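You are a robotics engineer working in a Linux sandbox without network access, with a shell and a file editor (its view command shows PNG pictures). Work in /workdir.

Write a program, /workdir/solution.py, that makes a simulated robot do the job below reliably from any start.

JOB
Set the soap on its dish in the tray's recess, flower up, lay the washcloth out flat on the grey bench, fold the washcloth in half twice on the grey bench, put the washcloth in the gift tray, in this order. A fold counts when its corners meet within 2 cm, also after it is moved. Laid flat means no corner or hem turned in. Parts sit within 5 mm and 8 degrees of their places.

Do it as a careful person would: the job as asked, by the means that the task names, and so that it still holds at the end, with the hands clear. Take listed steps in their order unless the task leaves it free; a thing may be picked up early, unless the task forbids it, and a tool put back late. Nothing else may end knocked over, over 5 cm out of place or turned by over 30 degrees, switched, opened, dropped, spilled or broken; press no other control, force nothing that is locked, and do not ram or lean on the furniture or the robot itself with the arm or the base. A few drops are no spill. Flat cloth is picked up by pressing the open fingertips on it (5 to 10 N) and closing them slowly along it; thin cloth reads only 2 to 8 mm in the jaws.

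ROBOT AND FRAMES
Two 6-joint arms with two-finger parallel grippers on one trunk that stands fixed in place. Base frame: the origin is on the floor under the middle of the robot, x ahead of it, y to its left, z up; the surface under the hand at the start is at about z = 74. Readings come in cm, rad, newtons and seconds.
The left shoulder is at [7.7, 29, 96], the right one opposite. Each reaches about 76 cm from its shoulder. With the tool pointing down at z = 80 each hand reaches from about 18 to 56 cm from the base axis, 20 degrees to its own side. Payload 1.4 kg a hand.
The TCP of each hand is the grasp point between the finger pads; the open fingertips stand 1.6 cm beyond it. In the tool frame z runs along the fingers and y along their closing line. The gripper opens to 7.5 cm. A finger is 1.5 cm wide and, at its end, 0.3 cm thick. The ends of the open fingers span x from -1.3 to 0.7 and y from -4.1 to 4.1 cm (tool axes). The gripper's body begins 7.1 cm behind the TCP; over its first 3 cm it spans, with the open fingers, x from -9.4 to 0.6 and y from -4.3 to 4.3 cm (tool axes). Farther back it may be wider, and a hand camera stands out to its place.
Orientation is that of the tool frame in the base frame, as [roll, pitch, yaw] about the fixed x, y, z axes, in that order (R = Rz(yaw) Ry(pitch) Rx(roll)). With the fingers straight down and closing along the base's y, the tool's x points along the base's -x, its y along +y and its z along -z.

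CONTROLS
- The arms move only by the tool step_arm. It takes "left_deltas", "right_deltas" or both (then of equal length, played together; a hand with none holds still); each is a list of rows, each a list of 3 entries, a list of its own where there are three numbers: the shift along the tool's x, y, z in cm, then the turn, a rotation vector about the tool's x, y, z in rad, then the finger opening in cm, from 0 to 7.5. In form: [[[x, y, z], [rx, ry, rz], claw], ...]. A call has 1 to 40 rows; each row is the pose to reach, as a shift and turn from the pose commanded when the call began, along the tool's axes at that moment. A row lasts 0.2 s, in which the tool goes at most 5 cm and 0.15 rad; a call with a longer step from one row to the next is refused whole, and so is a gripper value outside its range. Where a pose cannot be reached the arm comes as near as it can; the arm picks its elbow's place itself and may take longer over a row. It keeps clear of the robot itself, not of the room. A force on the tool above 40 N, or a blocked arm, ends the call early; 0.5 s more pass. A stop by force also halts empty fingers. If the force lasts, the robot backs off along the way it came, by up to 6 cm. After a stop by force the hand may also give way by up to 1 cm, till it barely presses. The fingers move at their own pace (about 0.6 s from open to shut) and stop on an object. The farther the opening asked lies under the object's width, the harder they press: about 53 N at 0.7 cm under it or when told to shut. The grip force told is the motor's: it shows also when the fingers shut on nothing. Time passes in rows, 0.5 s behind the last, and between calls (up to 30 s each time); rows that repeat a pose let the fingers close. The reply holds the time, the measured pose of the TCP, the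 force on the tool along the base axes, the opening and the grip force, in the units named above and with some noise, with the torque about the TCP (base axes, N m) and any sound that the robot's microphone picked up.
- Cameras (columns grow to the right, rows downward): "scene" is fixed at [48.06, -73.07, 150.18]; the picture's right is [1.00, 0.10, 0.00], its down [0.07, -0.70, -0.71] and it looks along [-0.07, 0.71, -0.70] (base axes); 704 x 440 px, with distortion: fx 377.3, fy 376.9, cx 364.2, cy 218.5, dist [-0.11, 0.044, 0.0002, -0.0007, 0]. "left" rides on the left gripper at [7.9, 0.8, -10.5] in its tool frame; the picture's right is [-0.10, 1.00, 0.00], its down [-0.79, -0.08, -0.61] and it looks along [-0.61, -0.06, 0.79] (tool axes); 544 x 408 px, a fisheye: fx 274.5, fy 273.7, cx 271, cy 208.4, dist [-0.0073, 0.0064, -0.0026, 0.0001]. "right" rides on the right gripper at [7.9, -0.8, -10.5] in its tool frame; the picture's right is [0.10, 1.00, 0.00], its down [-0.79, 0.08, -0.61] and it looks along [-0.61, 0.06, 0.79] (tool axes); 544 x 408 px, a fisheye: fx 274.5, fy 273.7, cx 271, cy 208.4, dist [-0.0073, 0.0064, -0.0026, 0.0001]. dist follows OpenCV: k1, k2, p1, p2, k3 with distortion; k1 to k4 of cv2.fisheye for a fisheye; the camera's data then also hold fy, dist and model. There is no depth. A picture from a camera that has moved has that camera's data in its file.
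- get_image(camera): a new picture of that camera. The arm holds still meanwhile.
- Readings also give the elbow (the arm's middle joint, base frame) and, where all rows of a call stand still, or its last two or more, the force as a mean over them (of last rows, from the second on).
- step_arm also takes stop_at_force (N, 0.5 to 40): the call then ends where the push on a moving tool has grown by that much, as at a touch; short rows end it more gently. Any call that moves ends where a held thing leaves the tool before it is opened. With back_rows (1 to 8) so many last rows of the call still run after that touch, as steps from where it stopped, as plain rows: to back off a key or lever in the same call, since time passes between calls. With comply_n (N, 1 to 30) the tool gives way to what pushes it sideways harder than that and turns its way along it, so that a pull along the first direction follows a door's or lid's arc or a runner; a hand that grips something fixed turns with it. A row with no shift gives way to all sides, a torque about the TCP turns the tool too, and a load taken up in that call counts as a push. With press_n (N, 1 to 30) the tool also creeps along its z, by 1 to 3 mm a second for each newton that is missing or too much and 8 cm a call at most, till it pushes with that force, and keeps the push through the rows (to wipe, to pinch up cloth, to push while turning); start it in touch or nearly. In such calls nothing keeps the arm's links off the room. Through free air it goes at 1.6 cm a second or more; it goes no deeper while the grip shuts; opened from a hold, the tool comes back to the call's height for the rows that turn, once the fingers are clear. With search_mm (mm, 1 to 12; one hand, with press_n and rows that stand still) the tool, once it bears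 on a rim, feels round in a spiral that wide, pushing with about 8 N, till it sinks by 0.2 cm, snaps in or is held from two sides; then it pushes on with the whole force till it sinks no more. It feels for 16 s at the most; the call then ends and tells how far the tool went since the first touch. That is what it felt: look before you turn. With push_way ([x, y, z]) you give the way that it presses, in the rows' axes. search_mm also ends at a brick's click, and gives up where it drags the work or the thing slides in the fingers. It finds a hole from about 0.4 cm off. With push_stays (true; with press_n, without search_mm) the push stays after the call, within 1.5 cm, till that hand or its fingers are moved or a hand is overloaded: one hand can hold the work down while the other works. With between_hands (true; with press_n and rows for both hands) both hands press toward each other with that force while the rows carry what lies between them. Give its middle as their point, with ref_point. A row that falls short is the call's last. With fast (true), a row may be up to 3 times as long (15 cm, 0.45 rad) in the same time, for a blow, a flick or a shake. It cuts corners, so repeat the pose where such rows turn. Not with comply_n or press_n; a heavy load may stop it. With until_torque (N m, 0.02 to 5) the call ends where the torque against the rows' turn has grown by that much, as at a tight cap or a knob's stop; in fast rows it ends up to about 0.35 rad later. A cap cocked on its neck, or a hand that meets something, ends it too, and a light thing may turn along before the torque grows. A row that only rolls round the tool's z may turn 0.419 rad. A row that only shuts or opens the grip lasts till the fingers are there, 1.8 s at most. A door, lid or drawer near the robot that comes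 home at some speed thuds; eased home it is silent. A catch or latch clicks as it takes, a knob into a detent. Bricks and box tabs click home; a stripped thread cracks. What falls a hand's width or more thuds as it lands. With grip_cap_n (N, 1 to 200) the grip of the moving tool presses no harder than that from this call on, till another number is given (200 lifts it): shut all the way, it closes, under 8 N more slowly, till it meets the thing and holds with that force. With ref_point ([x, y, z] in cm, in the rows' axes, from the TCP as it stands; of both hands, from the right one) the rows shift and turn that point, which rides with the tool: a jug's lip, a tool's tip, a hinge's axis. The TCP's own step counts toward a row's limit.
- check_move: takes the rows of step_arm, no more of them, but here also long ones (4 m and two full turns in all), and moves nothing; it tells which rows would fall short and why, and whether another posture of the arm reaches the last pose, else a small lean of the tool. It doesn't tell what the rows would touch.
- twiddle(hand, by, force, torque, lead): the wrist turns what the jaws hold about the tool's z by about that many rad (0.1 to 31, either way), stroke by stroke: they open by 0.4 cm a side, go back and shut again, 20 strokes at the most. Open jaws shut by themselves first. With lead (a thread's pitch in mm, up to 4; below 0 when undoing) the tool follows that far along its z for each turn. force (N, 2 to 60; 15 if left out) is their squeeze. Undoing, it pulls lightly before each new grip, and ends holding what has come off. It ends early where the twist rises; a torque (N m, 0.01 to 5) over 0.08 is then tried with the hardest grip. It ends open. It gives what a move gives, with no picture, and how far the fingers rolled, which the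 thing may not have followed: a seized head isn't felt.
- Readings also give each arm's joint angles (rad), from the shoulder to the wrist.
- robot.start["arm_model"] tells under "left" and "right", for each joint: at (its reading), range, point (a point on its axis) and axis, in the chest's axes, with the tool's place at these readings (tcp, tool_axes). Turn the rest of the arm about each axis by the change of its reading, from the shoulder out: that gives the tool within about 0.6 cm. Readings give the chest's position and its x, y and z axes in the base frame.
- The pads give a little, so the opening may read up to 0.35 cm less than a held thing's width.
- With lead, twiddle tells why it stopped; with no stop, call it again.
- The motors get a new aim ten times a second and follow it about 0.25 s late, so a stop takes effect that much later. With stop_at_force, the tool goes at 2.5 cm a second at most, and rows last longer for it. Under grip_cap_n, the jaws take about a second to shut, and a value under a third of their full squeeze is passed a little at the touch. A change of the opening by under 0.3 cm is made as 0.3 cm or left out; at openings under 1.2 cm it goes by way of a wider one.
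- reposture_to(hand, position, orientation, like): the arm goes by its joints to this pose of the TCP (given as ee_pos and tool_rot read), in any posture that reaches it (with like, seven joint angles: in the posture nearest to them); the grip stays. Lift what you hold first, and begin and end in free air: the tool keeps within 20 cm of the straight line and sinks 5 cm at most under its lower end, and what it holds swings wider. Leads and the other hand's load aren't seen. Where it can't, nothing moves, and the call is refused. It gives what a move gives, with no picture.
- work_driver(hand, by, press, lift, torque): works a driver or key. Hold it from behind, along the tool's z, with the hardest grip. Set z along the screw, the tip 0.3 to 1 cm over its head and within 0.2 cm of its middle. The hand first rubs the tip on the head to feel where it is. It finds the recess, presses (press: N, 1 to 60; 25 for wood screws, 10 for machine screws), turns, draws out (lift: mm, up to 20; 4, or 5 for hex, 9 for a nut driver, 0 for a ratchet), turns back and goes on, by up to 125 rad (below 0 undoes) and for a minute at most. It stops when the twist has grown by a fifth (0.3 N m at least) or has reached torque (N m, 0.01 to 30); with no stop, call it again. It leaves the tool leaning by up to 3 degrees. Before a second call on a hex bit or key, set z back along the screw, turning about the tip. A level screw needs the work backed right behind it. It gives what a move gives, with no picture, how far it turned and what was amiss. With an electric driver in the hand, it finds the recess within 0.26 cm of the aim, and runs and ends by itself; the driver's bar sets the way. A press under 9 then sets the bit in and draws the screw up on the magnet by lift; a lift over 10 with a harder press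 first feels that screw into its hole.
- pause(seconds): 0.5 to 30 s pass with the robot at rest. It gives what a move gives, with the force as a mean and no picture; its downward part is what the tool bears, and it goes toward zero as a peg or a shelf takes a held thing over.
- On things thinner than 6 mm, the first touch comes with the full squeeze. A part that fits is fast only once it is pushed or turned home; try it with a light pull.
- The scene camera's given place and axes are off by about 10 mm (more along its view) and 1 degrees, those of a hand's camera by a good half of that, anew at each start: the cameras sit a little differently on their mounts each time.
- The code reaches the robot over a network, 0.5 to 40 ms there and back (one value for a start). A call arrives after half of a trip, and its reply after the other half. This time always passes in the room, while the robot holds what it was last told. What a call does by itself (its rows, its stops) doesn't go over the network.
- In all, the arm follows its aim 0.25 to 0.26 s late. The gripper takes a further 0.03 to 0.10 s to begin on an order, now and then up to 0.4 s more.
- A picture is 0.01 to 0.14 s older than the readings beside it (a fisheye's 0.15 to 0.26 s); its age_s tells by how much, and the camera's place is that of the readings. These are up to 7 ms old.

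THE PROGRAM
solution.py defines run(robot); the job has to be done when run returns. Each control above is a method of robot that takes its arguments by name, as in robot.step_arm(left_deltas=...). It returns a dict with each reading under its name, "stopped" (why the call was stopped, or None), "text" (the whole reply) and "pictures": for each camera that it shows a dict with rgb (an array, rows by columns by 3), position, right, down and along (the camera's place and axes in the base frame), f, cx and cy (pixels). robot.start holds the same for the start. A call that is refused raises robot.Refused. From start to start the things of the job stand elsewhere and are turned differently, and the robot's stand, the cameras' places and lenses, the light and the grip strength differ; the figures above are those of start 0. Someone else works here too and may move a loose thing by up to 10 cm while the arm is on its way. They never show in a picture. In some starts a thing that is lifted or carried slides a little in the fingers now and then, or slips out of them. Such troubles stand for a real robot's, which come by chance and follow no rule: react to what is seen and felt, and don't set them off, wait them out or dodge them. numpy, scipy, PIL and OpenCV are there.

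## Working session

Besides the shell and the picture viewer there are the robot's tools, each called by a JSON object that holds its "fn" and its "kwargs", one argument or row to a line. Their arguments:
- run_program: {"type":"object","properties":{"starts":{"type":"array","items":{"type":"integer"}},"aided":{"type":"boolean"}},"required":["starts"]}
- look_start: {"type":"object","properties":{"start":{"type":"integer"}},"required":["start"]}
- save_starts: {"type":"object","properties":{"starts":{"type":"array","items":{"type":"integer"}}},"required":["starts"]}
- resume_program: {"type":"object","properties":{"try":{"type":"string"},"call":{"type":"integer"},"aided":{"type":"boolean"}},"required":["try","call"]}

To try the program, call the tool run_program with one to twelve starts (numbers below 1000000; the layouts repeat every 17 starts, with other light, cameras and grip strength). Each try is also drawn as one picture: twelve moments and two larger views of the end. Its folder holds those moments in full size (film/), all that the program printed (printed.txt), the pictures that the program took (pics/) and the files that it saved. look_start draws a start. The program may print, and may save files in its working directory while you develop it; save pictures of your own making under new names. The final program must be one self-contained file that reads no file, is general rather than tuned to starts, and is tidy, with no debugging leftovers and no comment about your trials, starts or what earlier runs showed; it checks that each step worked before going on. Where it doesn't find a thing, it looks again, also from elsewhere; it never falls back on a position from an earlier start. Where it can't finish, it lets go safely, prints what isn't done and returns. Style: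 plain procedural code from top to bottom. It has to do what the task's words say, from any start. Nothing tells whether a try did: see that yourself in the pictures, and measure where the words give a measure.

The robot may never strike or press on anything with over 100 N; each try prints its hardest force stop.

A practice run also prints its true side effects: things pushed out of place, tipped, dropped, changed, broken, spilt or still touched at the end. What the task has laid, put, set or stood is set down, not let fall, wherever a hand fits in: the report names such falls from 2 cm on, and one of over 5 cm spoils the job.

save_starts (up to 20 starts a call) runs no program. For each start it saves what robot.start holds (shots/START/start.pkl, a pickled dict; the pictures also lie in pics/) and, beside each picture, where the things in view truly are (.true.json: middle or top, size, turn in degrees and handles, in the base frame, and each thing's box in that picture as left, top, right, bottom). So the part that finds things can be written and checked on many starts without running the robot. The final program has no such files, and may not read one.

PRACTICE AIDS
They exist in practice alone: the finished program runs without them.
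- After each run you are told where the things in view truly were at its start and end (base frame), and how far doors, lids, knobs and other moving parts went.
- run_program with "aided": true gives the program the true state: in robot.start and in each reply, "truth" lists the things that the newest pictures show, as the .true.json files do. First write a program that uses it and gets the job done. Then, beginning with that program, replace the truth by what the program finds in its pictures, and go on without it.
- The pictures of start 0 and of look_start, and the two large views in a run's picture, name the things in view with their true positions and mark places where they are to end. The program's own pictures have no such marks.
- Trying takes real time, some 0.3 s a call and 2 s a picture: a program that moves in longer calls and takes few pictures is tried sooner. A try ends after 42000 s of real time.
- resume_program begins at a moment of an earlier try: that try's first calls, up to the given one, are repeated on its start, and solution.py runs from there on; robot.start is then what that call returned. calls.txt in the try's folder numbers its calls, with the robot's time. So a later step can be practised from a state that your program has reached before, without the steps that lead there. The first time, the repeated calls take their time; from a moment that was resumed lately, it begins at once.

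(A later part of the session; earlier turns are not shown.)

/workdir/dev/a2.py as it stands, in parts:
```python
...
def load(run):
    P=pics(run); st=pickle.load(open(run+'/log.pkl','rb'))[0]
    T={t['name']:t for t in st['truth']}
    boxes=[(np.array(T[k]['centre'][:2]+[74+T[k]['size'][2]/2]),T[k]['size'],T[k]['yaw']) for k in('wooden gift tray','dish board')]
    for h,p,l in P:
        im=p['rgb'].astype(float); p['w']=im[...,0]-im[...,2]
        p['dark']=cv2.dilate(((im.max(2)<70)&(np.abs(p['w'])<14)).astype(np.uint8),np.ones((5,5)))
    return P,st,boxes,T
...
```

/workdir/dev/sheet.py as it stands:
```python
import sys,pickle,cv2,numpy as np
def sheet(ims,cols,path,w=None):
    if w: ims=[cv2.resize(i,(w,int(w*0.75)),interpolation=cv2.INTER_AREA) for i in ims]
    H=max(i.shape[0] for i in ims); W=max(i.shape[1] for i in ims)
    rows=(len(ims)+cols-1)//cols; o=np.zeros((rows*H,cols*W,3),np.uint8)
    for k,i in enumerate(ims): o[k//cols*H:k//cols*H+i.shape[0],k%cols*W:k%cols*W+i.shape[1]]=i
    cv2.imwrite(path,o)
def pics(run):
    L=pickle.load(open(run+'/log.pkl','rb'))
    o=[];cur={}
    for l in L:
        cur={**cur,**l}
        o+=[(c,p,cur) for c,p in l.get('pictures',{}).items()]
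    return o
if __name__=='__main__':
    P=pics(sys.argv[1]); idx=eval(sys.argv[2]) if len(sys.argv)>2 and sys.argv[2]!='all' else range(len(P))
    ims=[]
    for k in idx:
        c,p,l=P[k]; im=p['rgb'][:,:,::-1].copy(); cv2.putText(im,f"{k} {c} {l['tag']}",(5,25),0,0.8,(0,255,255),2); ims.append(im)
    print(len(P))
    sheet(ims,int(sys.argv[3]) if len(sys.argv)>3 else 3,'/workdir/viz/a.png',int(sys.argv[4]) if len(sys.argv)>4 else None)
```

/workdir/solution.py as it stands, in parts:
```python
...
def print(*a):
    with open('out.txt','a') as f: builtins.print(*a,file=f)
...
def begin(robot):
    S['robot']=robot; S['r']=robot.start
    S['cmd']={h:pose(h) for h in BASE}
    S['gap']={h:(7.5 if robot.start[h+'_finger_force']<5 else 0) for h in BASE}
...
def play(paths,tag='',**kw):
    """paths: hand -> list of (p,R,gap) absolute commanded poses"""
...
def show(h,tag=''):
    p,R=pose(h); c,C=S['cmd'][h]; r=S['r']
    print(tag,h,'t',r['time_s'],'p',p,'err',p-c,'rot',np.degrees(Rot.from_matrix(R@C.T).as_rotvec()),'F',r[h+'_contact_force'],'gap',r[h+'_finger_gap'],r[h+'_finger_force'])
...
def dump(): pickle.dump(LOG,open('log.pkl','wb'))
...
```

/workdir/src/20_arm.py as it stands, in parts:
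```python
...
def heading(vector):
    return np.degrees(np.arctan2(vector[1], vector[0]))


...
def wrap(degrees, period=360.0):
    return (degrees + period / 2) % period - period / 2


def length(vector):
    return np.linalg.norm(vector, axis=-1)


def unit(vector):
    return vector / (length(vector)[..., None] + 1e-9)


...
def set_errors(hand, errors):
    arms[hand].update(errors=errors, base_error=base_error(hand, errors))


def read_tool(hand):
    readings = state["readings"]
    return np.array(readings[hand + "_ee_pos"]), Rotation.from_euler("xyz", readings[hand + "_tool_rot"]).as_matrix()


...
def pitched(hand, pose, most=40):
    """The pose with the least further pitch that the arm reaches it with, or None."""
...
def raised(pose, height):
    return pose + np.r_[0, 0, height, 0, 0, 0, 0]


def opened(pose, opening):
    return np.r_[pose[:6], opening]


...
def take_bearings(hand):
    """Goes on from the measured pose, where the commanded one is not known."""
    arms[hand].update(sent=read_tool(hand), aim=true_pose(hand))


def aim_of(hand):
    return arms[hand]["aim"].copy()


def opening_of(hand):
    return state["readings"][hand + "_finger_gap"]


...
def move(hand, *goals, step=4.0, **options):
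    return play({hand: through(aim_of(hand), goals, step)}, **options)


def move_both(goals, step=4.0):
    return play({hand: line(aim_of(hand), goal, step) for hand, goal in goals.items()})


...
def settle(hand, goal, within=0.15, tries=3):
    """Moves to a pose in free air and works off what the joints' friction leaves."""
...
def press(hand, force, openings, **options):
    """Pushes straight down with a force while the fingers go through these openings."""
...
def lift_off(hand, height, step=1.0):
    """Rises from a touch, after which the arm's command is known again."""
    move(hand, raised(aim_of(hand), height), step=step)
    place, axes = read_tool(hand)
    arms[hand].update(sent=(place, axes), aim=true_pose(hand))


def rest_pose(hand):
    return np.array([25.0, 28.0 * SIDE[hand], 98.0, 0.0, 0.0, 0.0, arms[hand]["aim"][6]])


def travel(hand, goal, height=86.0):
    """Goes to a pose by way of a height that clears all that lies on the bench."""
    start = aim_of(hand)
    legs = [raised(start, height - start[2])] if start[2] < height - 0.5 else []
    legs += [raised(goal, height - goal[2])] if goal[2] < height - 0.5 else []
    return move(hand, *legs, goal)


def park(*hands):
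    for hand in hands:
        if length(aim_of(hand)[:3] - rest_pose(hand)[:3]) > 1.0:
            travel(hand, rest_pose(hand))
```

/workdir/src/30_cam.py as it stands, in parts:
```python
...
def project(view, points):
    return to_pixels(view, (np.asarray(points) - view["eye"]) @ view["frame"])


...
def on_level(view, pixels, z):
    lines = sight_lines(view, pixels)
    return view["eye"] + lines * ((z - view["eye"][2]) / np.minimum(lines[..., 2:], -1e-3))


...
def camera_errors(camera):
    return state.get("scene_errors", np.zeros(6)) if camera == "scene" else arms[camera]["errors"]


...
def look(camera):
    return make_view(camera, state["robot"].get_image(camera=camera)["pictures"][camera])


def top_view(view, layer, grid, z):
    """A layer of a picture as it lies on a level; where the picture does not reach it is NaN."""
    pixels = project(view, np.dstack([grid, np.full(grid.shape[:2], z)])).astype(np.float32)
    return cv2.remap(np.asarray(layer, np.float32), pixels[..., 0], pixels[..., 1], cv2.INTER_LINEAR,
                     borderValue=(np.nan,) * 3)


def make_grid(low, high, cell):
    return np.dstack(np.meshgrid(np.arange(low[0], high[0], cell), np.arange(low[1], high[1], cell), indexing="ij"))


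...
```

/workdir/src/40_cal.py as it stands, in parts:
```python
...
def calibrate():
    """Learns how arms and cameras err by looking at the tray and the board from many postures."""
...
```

View /workdir/viz/a.png

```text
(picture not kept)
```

```bash
cd /workdir
python3 - <<'E'
import json,glob
for s in range(17):
    f=glob.glob(f'/workdir/shots/{s}/**/*scene*.true.json',recursive=True)[0]
    d=json.load(open(f)); d=d if isinstance(d,list) else d['things']
    T={t['name']:t for t in d}
    def g(n):
        t=T.get(n); return '-' if not t else '(%.0f,%.0f|%.0f)'%(t['centre'][0],t['centre'][1],t.get('yaw',0))
    print(s,'front %.1f'%(T['grey bench']['top'][0]-40),'tray',g('wooden gift tray'),'cloth',g('washcloth'),'board',g('dish board'),'dish',g('soap dish'),'soap',g('round soap'))
print({k:v for k,v in T['washcloth'].items()})
E
```

```text
0 front 33.5 tray (56,-31|173) cloth (53,-5|0) board (54,30|-93) dish (54,34|-3) soap (49,8|-11)
1 front 28.5 tray (48,-36|-165) cloth (48,-10|0) board (43,24|-64) dish (41,29|26) soap (44,6|-45)
2 front 18.5 tray (39,-31|-178) cloth (38,-5|0) board (38,28|-90) dish (25,26|171) soap (34,10|24)
3 front 23.5 tray (47,-32|165) cloth (43,-5|0) board (45,28|-93) dish (46,32|-3) soap (31,21|-85)
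4 front 28.5 tray (48,-22|168) cloth (48,5|0) board (50,40|-87) dish (35,17|14) soap (58,13|-32)
5 front 28.5 tray (48,-32|180) cloth (48,0|0) board (43,35|-84) dish (34,3|-65) soap (46,14|127)
6 front 33.5 tray (58,-40|-172) cloth (53,-15|0) board (56,20|-114) dish (40,9|-4) soap (40,-2|-119)
7 front 18.5 tray (42,-22|174) cloth (38,5|0) board (41,37|-77) dish (27,30|0) soap (48,17|-77)
8 front 28.5 tray (54,-41|-158) cloth (48,-15|0) board (51,18|-72) dish (63,-12|-41) soap (36,17|96)
9 front 23.5 tray (43,-36|179) cloth (43,-5|0) board (44,28|-80) dish (43,33|10) soap (28,27|105)
10 front 23.5 tray (43,-30|178) cloth (43,0|0) board (45,35|-98) dish (46,40|-8) soap (30,14|-60)
11 front 23.5 tray (47,-40|-173) cloth (43,-15|0) board (42,17|-111) dish (44,22|-21) soap (59,6|-20)
12 front 33.5 tray (53,-29|175) cloth (52,0|0) board (56,36|-78) dish (41,25|29) soap (55,-9|-111)
13 front 23.5 tray (47,-36|-174) cloth (43,-10|0) board (45,26|-95) dish (45,31|-5) soap (43,8|-98)
14 front 28.5 tray (51,-36|-172) cloth (48,-10|0) board (48,24|-71) dish (64,7|-166) soap (34,-3|-62)
15 front 23.5 tray (48,-33|169) cloth (43,-5|0) board (45,28|-119) dish (48,32|-29) soap (58,-4|144)
16 front 23.5 tray (49,-27|-179) cloth (43,0|0) board (45,33|-100) dish (29,26|97) soap (38,16|106)
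{'name': 'washcloth', 'centre': [42.6, 0.2, 76.5], 'corners': [[47.0, -11.7, 75.7], [49.4, 7.0, 75.1], [38.6, 7.7, 77.3], [39.0, -15.2, 74.3]], 'top_z': 80.7, 'own_corners': [[45.6, 6.1, 74.3], [36.8, 1.0, 74.3], [39.0, -15.2, 74.3], [48.5, 6.4, 74.3]], 'lies_open': 0.31, 'box': [349, 213, 438, 293]}
```

```bash
cd /workdir && cat > dev/harness.py <<'E'

# ================================================================ DEV HARNESS
import builtins, os, pickle, traceback, time
np.set_printoptions(precision=1, suppress=True, linewidth=200)
DEV = {'tag': '', 'views': [], 'truth': {}, 'calls': 0, 'log': []}
def print(*a):
    with open('out.txt', 'a') as f: builtins.print('[%.0f #%d]' % (state.get('readings', {}).get('time_s', 0), DEV['calls']), *a, file=f)
def tag(t): DEV['tag'] = t
def _truth(r):
    t = r.get('truth')
    if isinstance(t, dict): t = t.get('things')
    for x in t or []: DEV['truth'][x['name']] = x
def truth(n): return DEV['truth'].get(n)
class Proxy:
    def __init__(s, r): s.r = r; s.start = r.start; s.Refused = r.Refused; _truth(r.start)
    def __getattr__(s, n):
        def f(**k):
            DEV['calls'] += 1
            r = getattr(s.r, n)(**k); _truth(r)
            if r.get('stopped'): print('STOPPED', DEV['tag'], r['stopped'], {a: b for a, b in k.items() if 'deltas' not in a})
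            if n != 'get_image': DEV['log'].append((DEV['calls'], DEV['tag'], {a: b for a, b in r.items() if a not in ('pictures', 'truth', 'text')}))
            return r
        return f
_make_view = make_view
def make_view(camera, picture):
    v = _make_view(camera, picture)
    import inspect
    who = '/'.join(f.function for f in inspect.stack(0)[2:5][::-1] if f.function not in ('<listcomp>', '<dictcomp>'))
    DEV['views'].append(dict(camera=camera, picture=picture, readings={a: b for a, b in state['readings'].items() if a not in ('pictures', 'truth', 'text')},
        tag=DEV['tag'] or who, who=who, truth=dict(DEV['truth']), call=DEV['calls'], world=pickle.loads(pickle.dumps(world))))
    return v
def cal_state():
    return dict(arms={h: {k: arms[h][k] for k in ('errors', 'tip', 'mount') if k in arms[h]} for h in HANDS}, scene=state.get('scene_errors'), tint=state['bench_tint'], world=dict(world))
def load_cal(c):
    for h in HANDS:
        arms[h].update(c['arms'][h]); set_errors(h, arms[h]['errors']); take_bearings(h)
    state.update(scene_errors=c['scene'], bench_tint=c['tint']); world.update(c['world'])
def key_of(robot): return '%.2f_%.2f' % (robot.start['pictures']['scene']['f'], robot.start['pictures']['scene']['cx'])
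def quick_cal():
    k = key_of(state['robot'])
    if k in CALS:
        load_cal(pickle.loads(CALS[k])); move_both({h: opened(rest_pose(h), OPEN) for h in HANDS})
    else:
        calibrate(); pickle.dump((k, cal_state()), open('cal.pkl', 'wb'))
def corners(t=''):
    c = truth('washcloth'); C = np.array(c['own_corners'])
    print(t, 'corners', C.tolist(), 'open', c['lies_open'], 'top', c['top_z'], 'sides', length(C - np.roll(C, 1, 0)))
    return C
_run = globals().get('run')
def run(robot):
    r = Proxy(robot)
    try:
        if 'exp' in globals():
            begin(r); exp(r)
        else: _run(r)
    except Exception:
        print(traceback.format_exc()[-1500:])
    finally:
        pickle.dump(dict(views=DEV['views'], cal=cal_state(), start={a: b for a, b in robot.start.items() if a != 'pictures'}, log=DEV['log']), open('log.pkl', 'wb'))
E
cat > dev/mk.py <<'E'
import sys,glob,pickle,os
os.chdir('/workdir')
s=''.join(open(f).read() for f in sorted(glob.glob('src/*.py')))
if len(sys.argv)>1:
    s+=open('dev/harness.py').read()
    cals={};starts={}
    for f in sorted(glob.glob('runs/*/cal.pkl')):
        k,c=pickle.load(open(f,'rb')); cals[k]=pickle.dumps(c); starts[k]=int(f.split('start')[1].split('/')[0])
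    if sys.argv[1]!='log':
        s+='CALS=%r\nSTARTS=%r\n'%(cals,starts)+open(sys.argv[1]).read()
open('solution.py','w').write(s); compile(s,'solution.py','exec')
E
cat > dev/off.py <<'E'
"""offline: from off import *; V=load('runs/006_start0') -> views (made lazily)"""
import sys,pickle,glob,os,time
os.chdir('/workdir')
exec(''.join(open(f).read() for f in sorted(glob.glob('src/*.py'))))
np.set_printoptions(precision=2,suppress=True,linewidth=200)
from sheet import sheet
class _R: pass
def load(run):
    L=pickle.load(open((run if run.startswith('runs') else 'runs/'+run)+'/log.pkl','rb')); r=_R(); r.start=L['start']; begin(r); c=L['cal']
    for h in HANDS: arms[h].update(c['arms'][h]); set_errors(h,arms[h]['errors'])
    state.update(bench_tint=c['tint']); world.update(c['world'])
    if c['scene'] is not None: state['scene_errors']=c['scene']
    return L['views']
def mv(e):
    state['readings']=e['readings']; v=make_view(e['camera'],e['picture']); v['e']=e; return v
def top(e,centre,half=30,cell=0.15,z=74.3,marks=True):
    v=e if 'eye' in e else mv(e); e=v['e']; g=make_grid(np.array(centre)-half,np.array(centre)+half,cell)[::-1,::-1]
    im=np.nan_to_num(top_view(v,e['picture']['rgb'][:,:,::-1].astype(np.float32),g,z)).astype(np.uint8).copy()
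    px=lambda p:tuple(int(x) for x in((g[0,0]-np.array(p)[:2])/cell)[::-1])
    t=e['truth'].get('washcloth')
    if t and marks:
        for i,c in enumerate(t['own_corners']):
            q=on_level(v,project(v,np.array(c))[None],z)[0]; cv2.circle(im,px(q),3,(0,0,255),-1); cv2.putText(im,str(i),px(q),0,.6,(0,255,255),2)
    return im,px
E
cat > dev/show.py <<'E'
"""show.py RUNGLOB TAGREGEX [cols] [mode raw|top] [width]"""
import sys,re; sys.path.insert(0,'/workdir/dev')
from off import *
a=sys.argv[1:]+[None]*5; ims=[]; W=int(a[4] or 320)
if os.path.exists('viz/a.png'): os.remove('viz/a.png')
for run in sum([sorted(glob.glob('runs/'+g)) for g in a[0].split(',')],[]):
    V=load(run); t=world['tray']; b=world['board']; c=[(t[0]+b[0])/2-2,(t[1]+b[1])/2+1]
    for k,e in enumerate(V):
        if re.search(a[1],f"{k}:{e['camera']}:{e['tag']}:"):
            im=top(e,c,28,56/W)[0] if (a[3] or 'top')=='top' else cv2.resize(e['picture']['rgb'][:,:,::-1],(W,W*3//4),interpolation=cv2.INTER_AREA)
            cv2.putText(im,f"s{run.split('start')[1]} {k} {e['camera'][0]} {e['tag'][-22:]}",(3,14),0,.45,(0,255,255),1); ims.append(im)
print(len(ims)); sheet(ims,int(a[2] or 5),'viz/a.png')
E
cat > src/60_cloth.py <<'E'

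# ---------------------------------------------------------------- seeing the cloth

CLOTH_Z = BENCH_Z + 0.3
CLOTH_CELL = 0.2


def cloth_map(views):
    """The bench seen from above: the grid, where the cloth lies, and where no view reaches."""
    grid = make_grid((10, -50), (85, 50), CLOTH_CELL)
    layers = np.array([top_view(view, np.where(view["dark"] > 0, np.nan, view["cloth"]), grid, CLOTH_Z) for view in views])
    unseen = np.isnan(layers).all(0)
    mask = (np.nan_to_num(layers, nan=1.0).min(0) > 0.5) & ~unseen
    mask = cv2.morphologyEx(mask.astype(np.uint8), cv2.MORPH_CLOSE, np.ones((3, 3), np.uint8))
    mask = cv2.morphologyEx(mask, cv2.MORPH_OPEN, np.ones((2, 2), np.uint8))
    count, labels, stats, _ = cv2.connectedComponentsWithStats(mask)
    mask = labels == 1 + stats[1:, cv2.CC_STAT_AREA].argmax() if count > 1 else mask > 0
    return grid, mask, unseen


def outline_of(grid, mask):
    """A patch's outline, counter-clockwise, a point every quarter centimetre."""
    contour = max(cv2.findContours(mask.astype(np.uint8), cv2.RETR_EXTERNAL, cv2.CHAIN_APPROX_NONE)[0], key=len)[:, 0]
    points = gaussian_filter1d(grid[contour[:, 1], contour[:, 0]], 1.5, axis=0, mode="wrap")
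    way = np.r_[0, np.cumsum(length(np.diff(points, axis=0)))]
    return np.array([np.interp(np.arange(0, way[-1], 0.25), way, column) for column in points.T]).T


# ---------------------------------------------------------------- handling the cloth

def pinch(hand, place, yaw, opening=3.5, force=7):
    """Presses the open fingertips on the cloth and closes them along it. Tells whether they hold it."""
    pose = pitched(hand, np.r_[place[:2], CLOTH_Z, yaw, 0, 0, opening])
    if pose is None:
        return False
    travel(hand, raised(pose, 4), height=82)
    settle(hand, raised(pose, 1.0), within=0.25, tries=2)
    press(hand, force, [opening] * 8 + list(np.arange(opening - 0.5, 0, -0.5)) + [0] * 3)
    lift_off(hand, 2.0)
    return opening_of(hand) > 0.12


def let_go(hands, opening=3.0):
    """Opens the fingers close above the bench and rises."""
    play({hand: [opened(aim_of(hand), opening)] * 2 for hand in hands})
    move_both({hand: raised(aim_of(hand), 7) for hand in hands}, step=2.0)
E
cat > dev/c1.py <<'E'
def P(xy, z, yaw, pitch=0, op=0): return np.r_[xy[0], xy[1], z, yaw, pitch, 0, op]
def snap(t, *cams):
    tag(t); v=[look(c) for c in cams or ['scene']]; return v
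def inward(mask_grid, p, r=4):
    g, m, _ = mask_grid; q = g[m]; q = q[length(q - p[:2]) < r]; return unit(q.mean(0) - p[:2])
def exp(robot):
    print(os.getcwd()); quick_cal()
    t, b = world['tray'], world['board']; yc = (t[1] + b[1]) / 2 + 2
    front = truth('grey bench')['top'][0] - 40
    v = snap('heap'); C = corners('heap'); A = C[2]; u = inward(cloth_map(v), A); print('u', heading(u))
    print('pinch', pinch('right', A[:2] + 2.5 * u, wrap(heading(u), 180)), opening_of('right'))
    x0 = max(front + 14, 42); yw = aim_of('right')[3]
    move('right', P([x0, yc], 95, yw), P([x0, yc + 12], 116, 50), step=3)
    move('right', P([x0, yc + 11], 111, 50), P([x0, yc - 14], 88, 70), P([x0, yc - 19], 86, 70), step=2.5)
    move('left', P([x0, yc + 17], 98, -10, 0, OPEN))
    v = snap('kite', 'scene', 'left'); C = corners('kite')
    g, m, _ = cloth_map(v[1:]); o = outline_of(g, m); i = length(o - C[0, :2]).argmin()
    E = max([o[(i + 28) % len(o)], o[(i - 28) % len(o)]], key=lambda p: p[0])
    d = unit(E - C[0, :2]); n = np.array([-d[1], d[0]]); n *= np.sign(n @ (g[m].mean(0) - E))
    print('E', E, 'n', heading(n), 'pinch', pinch('left', E + 1.5 * n, wrap(heading(n), 180)), opening_of('left'))
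    W = 30.5; yl = aim_of('left')[3]
    def both(x, z, w, yl, yr, step=2.5, y=yc): move_both({'left': P([x, y + w / 2], z, yl), 'right': P([x, y - w / 2], z, yr)}, step)
    both(x0, 100, W - 2, 0, 60); both(front + 2 if front > 25 else 30, 101, W, 0, 60)
    snap('hang2'); corners('hang2')
    xe = min(front + 28, 58)
    both(xe - 5, 82, W, 0, 45); both(xe, 77, W, 0, 45)
    move('left', raised(aim_of('left'), -1.5)); let_go(['left'])
    move('left', P([xe - 16, yc + 8], 100, -20, 0, OPEN))
    v = snap('offset', 'scene', 'left'); C = corners('offset')
    k = min((1, 3), key=lambda k: C[k, 0]); D = C[k]; u = inward(cloth_map(v[1:]), D); print('D', k, heading(u))
    print('pinch', pinch('left', D[:2] + 2.5 * u, wrap(heading(u), 180)), opening_of('left'))
    W = 24.5
    both(48, 104, W - 1, -20, 30); both(front + 36 if front > 25 else 60, 104, W, -20, 30)
    snap('hang3'); corners('hang3')
    xe = max(front + 5, 29)
    both(xe + 6, 80, W, -20, 30); both(xe, 75.5, W, -20, 30)
    snap('laid'); let_go(HANDS); park('right')
    move('left', P([xe + 22, yc + 14], 103, -10, 0, OPEN))
    snap('flat', 'scene', 'left'); corners('flat')
E
python3 dev/mk.py dev/c1.py
```

```text
(no output)
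```

{"fn": "run_program", "kwargs": {
  "starts": [0,3,7,9,10,16],
  "aided": true
}}

```text
start 0: the program ran to its end; ended at 182 s after 113 calls; force stops 7, the hardest at 40 N; side effects: none; picture: runs/006_start0/film.png
truly, at the start (base frame, cm): wooden gift tray middle [55.9, -31.4, 75.7], turned 173.0 degrees; soap dish middle [54.0, 34.5, 76.1], turned -3.0 degrees; round soap middle [48.8, 8.3, 75.2], turned -11.0 degrees; washcloth middle [52.7, -4.7, 76.4], its own corners [[55.6, 1.1, 74.3], [46.8, -4.0, 74.3], [49.0, -19.6, 75.3], [58.9, 1.4, 74.3]], 31% lying open; grey bench top [73.5, -3.5, 74.0], turned -90.0 degrees; gift tray top [60.1, -31.9, 74.6], turned 173.0 degrees; dish board middle [53.7, 29.5, 74.4], turned -93.0 degrees
truly, at the end (base frame, cm): wooden gift tray middle [55.9, -31.4, 75.7], turned 173.0 degrees; soap dish middle [54.0, 34.5, 76.1], turned -3.0 degrees; round soap middle [48.8, 8.3, 75.2], turned -11.0 degrees; washcloth middle [52.7, -4.7, 76.4], its own corners [[55.6, 1.1, 74.3], [46.8, -4.0, 74.3], [49.0, -19.6, 75.3], [58.9, 1.4, 74.3]], 31% lying open; grey bench top [73.5, -3.5, 74.0], turned -90.0 degrees; gift tray top [60.1, -31.9, 74.6], turned 173.0 degrees; dish board middle [53.7, 29.5, 74.4], turned -93.0 degrees

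start 3: the program ran to its end; ended at 141 s after 83 calls; force stops 0; side effects: none; picture: runs/006_start3/film.png
truly, at the start (base frame, cm): wooden gift tray middle [47.1, -32.5, 75.7], turned 165.0 degrees; soap dish middle [45.6, 32.5, 76.1], turned -3.0 degrees; round soap middle [30.7, 21.0, 75.2], turned -85.0 degrees; washcloth middle [42.7, -4.7, 76.4], its own corners [[45.6, 1.1, 74.3], [36.8, -4.0, 74.3], [39.1, -19.0, 75.8], [48.8, 1.6, 74.3]], 31% lying open; grey bench top [63.5, -3.5, 74.0], turned -90.0 degrees; gift tray top [51.2, -33.6, 74.6], turned 165.0 degrees; dish board middle [45.3, 27.5, 74.4], turned -93.0 degrees
truly, at the end (base frame, cm): wooden gift tray middle [47.1, -32.5, 75.7], turned 165.0 degrees; soap dish middle [45.6, 32.5, 76.1], turned -3.0 degrees; round soap middle [30.7, 21.0, 75.2], turned -85.0 degrees; washcloth middle [41.0, -1.2, 74.4], its own corners [[54.9, 13.8, 74.3], [25.9, 13.1, 74.7], [26.2, -15.2, 74.7], [54.0, -11.9, 74.3]], 95% lying open; grey bench top [63.5, -3.5, 74.0], turned -90.0 degrees; gift tray top [51.2, -33.6, 74.6], turned 165.0 degrees; dish board middle [45.3, 27.5, 74.4], turned -93.0 degrees

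start 7: the program ran to its end; ended at 138 s after 84 calls; force stops 0; side effects: none; picture: runs/006_start7/film.png
truly, at the start (base frame, cm): wooden gift tray middle [42.2, -22.2, 75.7], turned 174.0 degrees; soap dish middle [26.8, 30.0, 75.2], turned 0.0 degrees; round soap middle [47.6, 16.7, 75.2], turned -77.0 degrees; washcloth middle [37.6, 5.2, 76.5], its own corners [[40.6, 11.1, 74.3], [31.8, 6.0, 74.3], [34.0, -10.2, 74.3], [43.5, 11.4, 74.3]], 31% lying open; grey bench top [58.5, 6.5, 74.0], turned -90.0 degrees; gift tray top [46.4, -22.6, 74.6], turned 174.0 degrees; dish board middle [40.7, 37.0, 74.4], turned -77.0 degrees
truly, at the end (base frame, cm): wooden gift tray middle [42.2, -22.2, 75.7], turned 174.0 degrees; soap dish middle [26.8, 30.0, 75.2], turned 0.0 degrees; round soap middle [47.2, 16.4, 75.2], turned -77.0 degrees; washcloth middle [47.0, -0.8, 75.4], its own corners [[54.2, 3.3, 74.3], [42.2, 2.8, 74.2], [26.6, -3.1, 75.2], [47.6, -4.5, 74.3]], 35% lying open; grey bench top [58.5, 6.5, 74.0], turned -90.0 degrees; gift tray top [46.4, -22.6, 74.6], turned 174.0 degrees; dish board middle [40.7, 37.0, 74.4], turned -77.0 degrees

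start 9: the program ran to its end; ended at 145 s after 85 calls; force stops 0; side effects: none; picture: runs/006_start9/film.png
truly, at the start (base frame, cm): wooden gift tray middle [42.6, -36.1, 75.7], turned 179.0 degrees; soap dish middle [43.1, 32.7, 76.1], turned 10.0 degrees; round soap middle [27.8, 26.9, 75.2], turned 105.0 degrees; washcloth middle [42.6, -4.8, 76.5], its own corners [[45.6, 1.1, 74.3], [36.8, -4.0, 74.3], [39.0, -20.2, 74.3], [48.5, 1.4, 74.3]], 31% lying open; grey bench top [63.5, -3.5, 74.0], turned -90.0 degrees; gift tray top [46.8, -36.1, 74.6], turned 179.0 degrees; dish board middle [44.0, 27.7, 74.4], turned -80.0 degrees
truly, at the end (base frame, cm): wooden gift tray middle [42.6, -36.1, 75.7], turned 179.0 degrees; soap dish middle [43.1, 32.7, 76.1], turned 10.0 degrees; round soap middle [27.8, 26.9, 75.2], turned 105.0 degrees; washcloth middle [46.3, -12.2, 75.5], its own corners [[58.5, -3.4, 75.0], [47.1, -18.8, 74.3], [26.2, -15.1, 75.3], [47.7, -12.4, 75.6]], 37% lying open; grey bench top [63.5, -3.5, 74.0], turned -90.0 degrees; gift tray top [46.8, -36.1, 74.6], turned 179.0 degrees; dish board middle [44.0, 27.7, 74.4], turned -80.0 degrees

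start 10: the program ran to its end; ended at 148 s after 83 calls; force stops 0; side effects: none; picture: runs/006_start10/film.png
truly, at the start (base frame, cm): wooden gift tray middle [42.6, -30.0, 75.7], turned 178.0 degrees; soap dish middle [46.1, 39.8, 76.1], turned -8.0 degrees; round soap middle [29.7, 14.3, 75.2], turned -60.0 degrees; washcloth middle [42.6, 0.2, 76.5], its own corners [[45.6, 6.1, 74.3], [36.8, 1.0, 74.3], [39.0, -15.2, 74.3], [48.5, 6.4, 74.3]], 31% lying open; grey bench top [63.5, 1.5, 74.0], turned -90.0 degrees; gift tray top [46.8, -30.2, 74.6], turned 178.0 degrees; dish board middle [45.4, 34.9, 74.4], turned -98.0 degrees
truly, at the end (base frame, cm): wooden gift tray middle [42.6, -30.0, 75.7], turned 178.0 degrees; soap dish middle [46.1, 39.8, 76.1], turned -8.0 degrees; round soap middle [28.4, 13.5, 75.2], turned -60.0 degrees; washcloth middle [47.9, -5.4, 74.9], its own corners [[50.8, 7.3, 74.3], [53.0, -19.6, 74.4], [27.2, -8.3, 76.4], [55.7, -14.0, 74.9]], 51% lying open; grey bench top [63.5, 1.5, 74.0], turned -90.0 degrees; gift tray top [46.8, -30.2, 74.6], turned 178.0 degrees; dish board middle [45.4, 34.9, 74.4], turned -98.0 degrees

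start 16: the program ran to its end; ended at 149 s after 83 calls; force stops 0; side effects: none; picture: runs/006_start16/film.png
truly, at the start (base frame, cm): wooden gift tray middle [49.0, -26.7, 75.7], turned -179.0 degrees; soap dish middle [28.9, 25.5, 75.2], turned 97.0 degrees; round soap middle [37.6, 16.2, 75.2], turned 106.0 degrees; washcloth middle [42.6, 0.2, 76.5], its own corners [[45.6, 6.1, 74.3], [36.8, 1.0, 74.3], [39.0, -15.2, 74.3], [48.5, 6.4, 74.3]], 31% lying open; grey bench top [63.5, 1.5, 74.0], turned -90.0 degrees; gift tray top [53.2, -26.6, 74.6], turned -179.0 degrees; dish board middle [44.6, 32.7, 74.4], turned -100.0 degrees
truly, at the end (base frame, cm): wooden gift tray middle [49.0, -26.7, 75.7], turned -179.0 degrees; soap dish middle [28.9, 25.5, 75.2], turned 97.0 degrees; washcloth middle [41.1, 5.3, 74.5], its own corners [[54.3, 20.9, 74.3], [26.2, 19.6, 74.3], [27.1, -8.4, 76.2], [56.0, -9.0, 74.3]], 95% lying open; grey bench top [63.5, 1.5, 74.0], turned -90.0 degrees; gift tray top [53.2, -26.6, 74.6], turned -179.0 degrees; dish board middle [44.6, 32.7, 74.4], turned -100.0 degrees
```

```bash
cd /workdir; cut -c1-210 runs/006_start0/out.txt | tail -14; for s in 3 7 9 10 16; do echo == $s; grep -v -e heap -e '^.* u ' runs/006_start$s/out.txt | cut -c1-170; done; python3 dev/show.py '006_start3,006_start7,006_start9,006_start10,006_start16' 'left:(kite|offset|flat)|scene:(kite|offset|flat)' 6 top 280
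```

```text
[182 #113] Traceback (most recent call last):
  File "solution.py", line 823, in run
    begin(r); exp(r)
              ~~~^^^
  File "solution.py", line 837, in exp
    print(os.getcwd()); quick_cal()
                        ~~~~~~~~~^^
  File "solution.py", line 813, in quick_cal
    calibrate(); pickle.dump((k, cal_state()), open('cal.pkl', 'wb'))
    ~~~~~~~~~^^
  File "solution.py", line 717, in calibrate
    raise GiveUp("the cameras' views of the tray do not agree")
<run_path>.GiveUp: the cameras' views of the tray do not agree

== 3
[0 #0] /workdir/runs/006_start3
[72 #46] pinch True 0.38
[83 #51] kite corners [[38.6, 13.9, 74.4], [38.9, -2.9, 74.8], [41.3, -22.4, 87.1], [45.7, -3.2, 74.4]] open 0.37 top 87.1 sides [18.5 16.8 23.2 23.4]
[93 #55] E [44.6  9.9] n -123.77645168970797 pinch True 0.35
[98 #58] hang2 corners [[33.1, 15.8, 94.3], [24.8, -2.8, 80.4], [28.6, -18.4, 101.7], [27.2, 4.7, 85.3]] open 0.22 top 102.2 sides [15.5 24.7 26.7 28.4]
[111 #66] offset corners [[49.0, 12.9, 74.5], [32.7, -2.9, 74.8], [49.4, -17.7, 78.1], [38.2, 4.4, 74.3]] open 0.56 top 78.1 sides [13.7 22.7 22.6 25.1]
[111 #66] D 1 8.784542816960249
[125 #71] pinch True 0.45
[130 #74] hang3 corners [[60.5, 8.8, 77.4], [57.5, 11.6, 104.1], [56.8, -13.9, 102.6], [62.2, -9.5, 80.8]] open 0.16 top 106.3 sides [18.7 27.  25.6 22.9]
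[141 #83] flat corners [[54.9, 13.8, 74.3], [25.9, 13.1, 74.7], [26.2, -15.2, 74.7], [54.0, -11.9, 74.3]] open 0.95 top 76.1 sides [25.7 29.  28.3 28. ]
== 7
[0 #0] /workdir/runs/006_start7
[72 #46] pinch True 0.4
[83 #51] kite corners [[45.4, 26.0, 74.3], [39.1, 5.6, 74.8], [40.4, -10.8, 87.0], [42.1, 3.0, 74.9]] open 0.4 top 87.0 sides [23.2 21.4 20.5 18.4]
[97 #56] E [50.7 21.9] n -127.81435866814756 pinch True 0.46
[102 #59] hang2 corners [[33.2, 25.4, 95.6], [24.4, 7.8, 80.3], [28.3, -7.0, 101.8], [26.4, 13.3, 83.4]] open 0.22 top 102.0 sides [18.5 24.9 26.4 27.5]
[111 #67] offset corners [[45.5, 31.4, 75.2], [28.5, 7.7, 74.8], [44.5, -6.1, 78.3], [32.6, 13.1, 74.3]] open 0.53 top 78.5 sides [22.4 29.2 21.4 22.9]
[111 #67] D 1 18.52078174861992
[114 #71] STOPPED offset stopped in row 14 (left hand): the held thing left the tool; the commanded pose is now the measured one {'press_n': 7, 'push_way': [0.02373410055
[120 #72] pinch False 0.0
[125 #75] hang3 corners [[55.9, 1.7, 74.3], [59.9, 3.3, 81.8], [57.4, -2.6, 102.8], [59.4, -6.3, 81.8]] open 0.12 top 106.2 sides [11.5  8.6 22.  21.4]
[138 #84] flat corners [[54.2, 3.3, 74.3], [42.2, 2.8, 74.2], [26.6, -3.1, 75.2], [47.6, -4.5, 74.3]] open 0.35 top 78.1 sides [10.2 12.  16.7 21.1]
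== 9
[0 #0] /workdir/runs/006_start9
[78 #46] pinch True 0.53
[88 #51] kite corners [[41.3, 12.6, 74.3], [39.8, -4.1, 74.4], [41.9, -23.2, 87.2], [48.6, -11.0, 74.6]] open 0.39 top 87.2 sides [24.7 16.8 23.1 18.8]
[99 #56] E [48.3  9.5] n -114.31426317112486 pinch True 0.3
[105 #59] hang2 corners [[35.4, 14.4, 95.2], [24.4, -3.8, 79.0], [29.5, -19.7, 102.1], [27.1, 2.8, 85.0]] open 0.18 top 102.1 sides [17.5 26.7 28.5 28.4]
[114 #67] offset corners [[49.9, 19.6, 76.4], [32.4, -3.4, 74.5], [50.6, -19.0, 78.4], [39.8, 3.2, 74.3]] open 0.6 top 78.4 sides [19.4 29.  24.3 25. ]
[114 #67] D 1 11.068431447362967
[127 #73] STOPPED offset stopped in row 2 (left hand): the held thing left the tool; the commanded pose is now the measured one {}
[128 #73] pinch False 0.03
[133 #76] hang3 corners [[61.1, -1.6, 74.3], [66.8, -21.1, 81.9], [58.0, -16.0, 103.6], [59.0, -16.6, 81.9]] open 0.18 top 105.7 sides [16.9 21.7 24.  21.7]
[145 #85] flat corners [[58.5, -3.4, 75.0], [47.1, -18.8, 74.3], [26.2, -15.1, 75.3], [47.7, -12.4, 75.6]] open 0.37 top 78.2 sides [14.1 19.2 21.2 21.7]
== 10
[0 #0] /workdir/runs/006_start10
[77 #46] pinch True 0.42
[87 #51] kite corners [[37.5, 20.8, 74.3], [38.1, -1.1, 74.3], [40.2, -15.9, 86.8], [44.3, 0.3, 74.3]] open 0.41 top 86.8 sides [21.6 21.9 19.5 20.9]
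[103 #56] E [43.5 17.6] n -118.20542702207665 pinch True 0.42
[108 #59] hang2 corners [[36.9, 19.3, 97.6], [27.5, 3.5, 78.1], [28.2, -12.1, 101.8], [31.4, 8.7, 83.3]] open 0.19 top 102.0 sides [18.6 26.8 28.4 28. ]
[118 #67] offset corners [[53.4, 24.2, 74.3], [33.0, 3.3, 74.5], [49.0, -11.2, 77.4], [38.8, 8.7, 74.3]] open 0.51 top 77.7 sides [21.3 29.2 21.8 22.6]
[118 #67] D 1 11.298599118531468
[131 #71] pinch True 0.42
[131 #72] STOPPED offset stopped in row 8 (left hand): the held thing left the tool; the commanded pose is now the measured one {}
[136 #74] hang3 corners [[51.3, 7.0, 74.3], [68.3, -14.3, 79.6], [58.0, -7.1, 102.7], [63.2, -11.1, 78.6]] open 0.21 top 104.3 sides [22.1 27.8 26.3 25. ]
[147 #83] flat corners [[50.8, 7.3, 74.3], [53.0, -19.6, 74.4], [27.2, -8.3, 76.4], [55.7, -14.0, 74.9]] open 0.51 top 77.0 sides [21.9 27.  28.2 29.1]
== 16
[0 #0] /workdir/runs/006_start16
[77 #46] pinch True 0.38
[88 #51] kite corners [[41.7, 20.4, 74.3], [37.2, -1.4, 74.4], [40.5, -15.1, 87.6], [44.0, 2.1, 74.2]] open 0.34 top 87.6 sides [18.4 22.3 19.3 22.1]
[98 #55] E [48.3 17.7] n -112.13973408336179 pinch True 0.41
[103 #58] hang2 corners [[32.7, 23.4, 95.8], [26.0, 4.7, 79.7], [28.5, -11.6, 102.7], [28.7, 9.0, 83.6]] open 0.21 top 102.7 sides [19.3 25.6 28.3 28.1]
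[112 #66] offset corners [[49.9, 26.8, 74.9], [31.6, 4.2, 74.5], [49.2, -10.8, 78.5], [37.0, 8.8, 74.3]] open 0.57 top 78.5 sides [22.2 29.1 23.5 23.5]
[112 #66] D 1 13.19164134902901
[131 #71] pinch True 0.38
[136 #74] hang3 corners [[61.0, 16.4, 77.3], [58.1, 18.2, 104.8], [57.1, -7.3, 103.7], [60.0, -10.2, 81.5]] open 0.17 top 105.9 sides [26.9 27.7 25.5 22.6]
[149 #83] flat corners [[54.3, 20.9, 74.3], [26.2, 19.6, 74.3], [27.1, -8.4, 76.2], [56.0, -9.0, 74.3]] open 0.95 top 77.1 sides [29.9 28.1 28.1 29. ]
30
```

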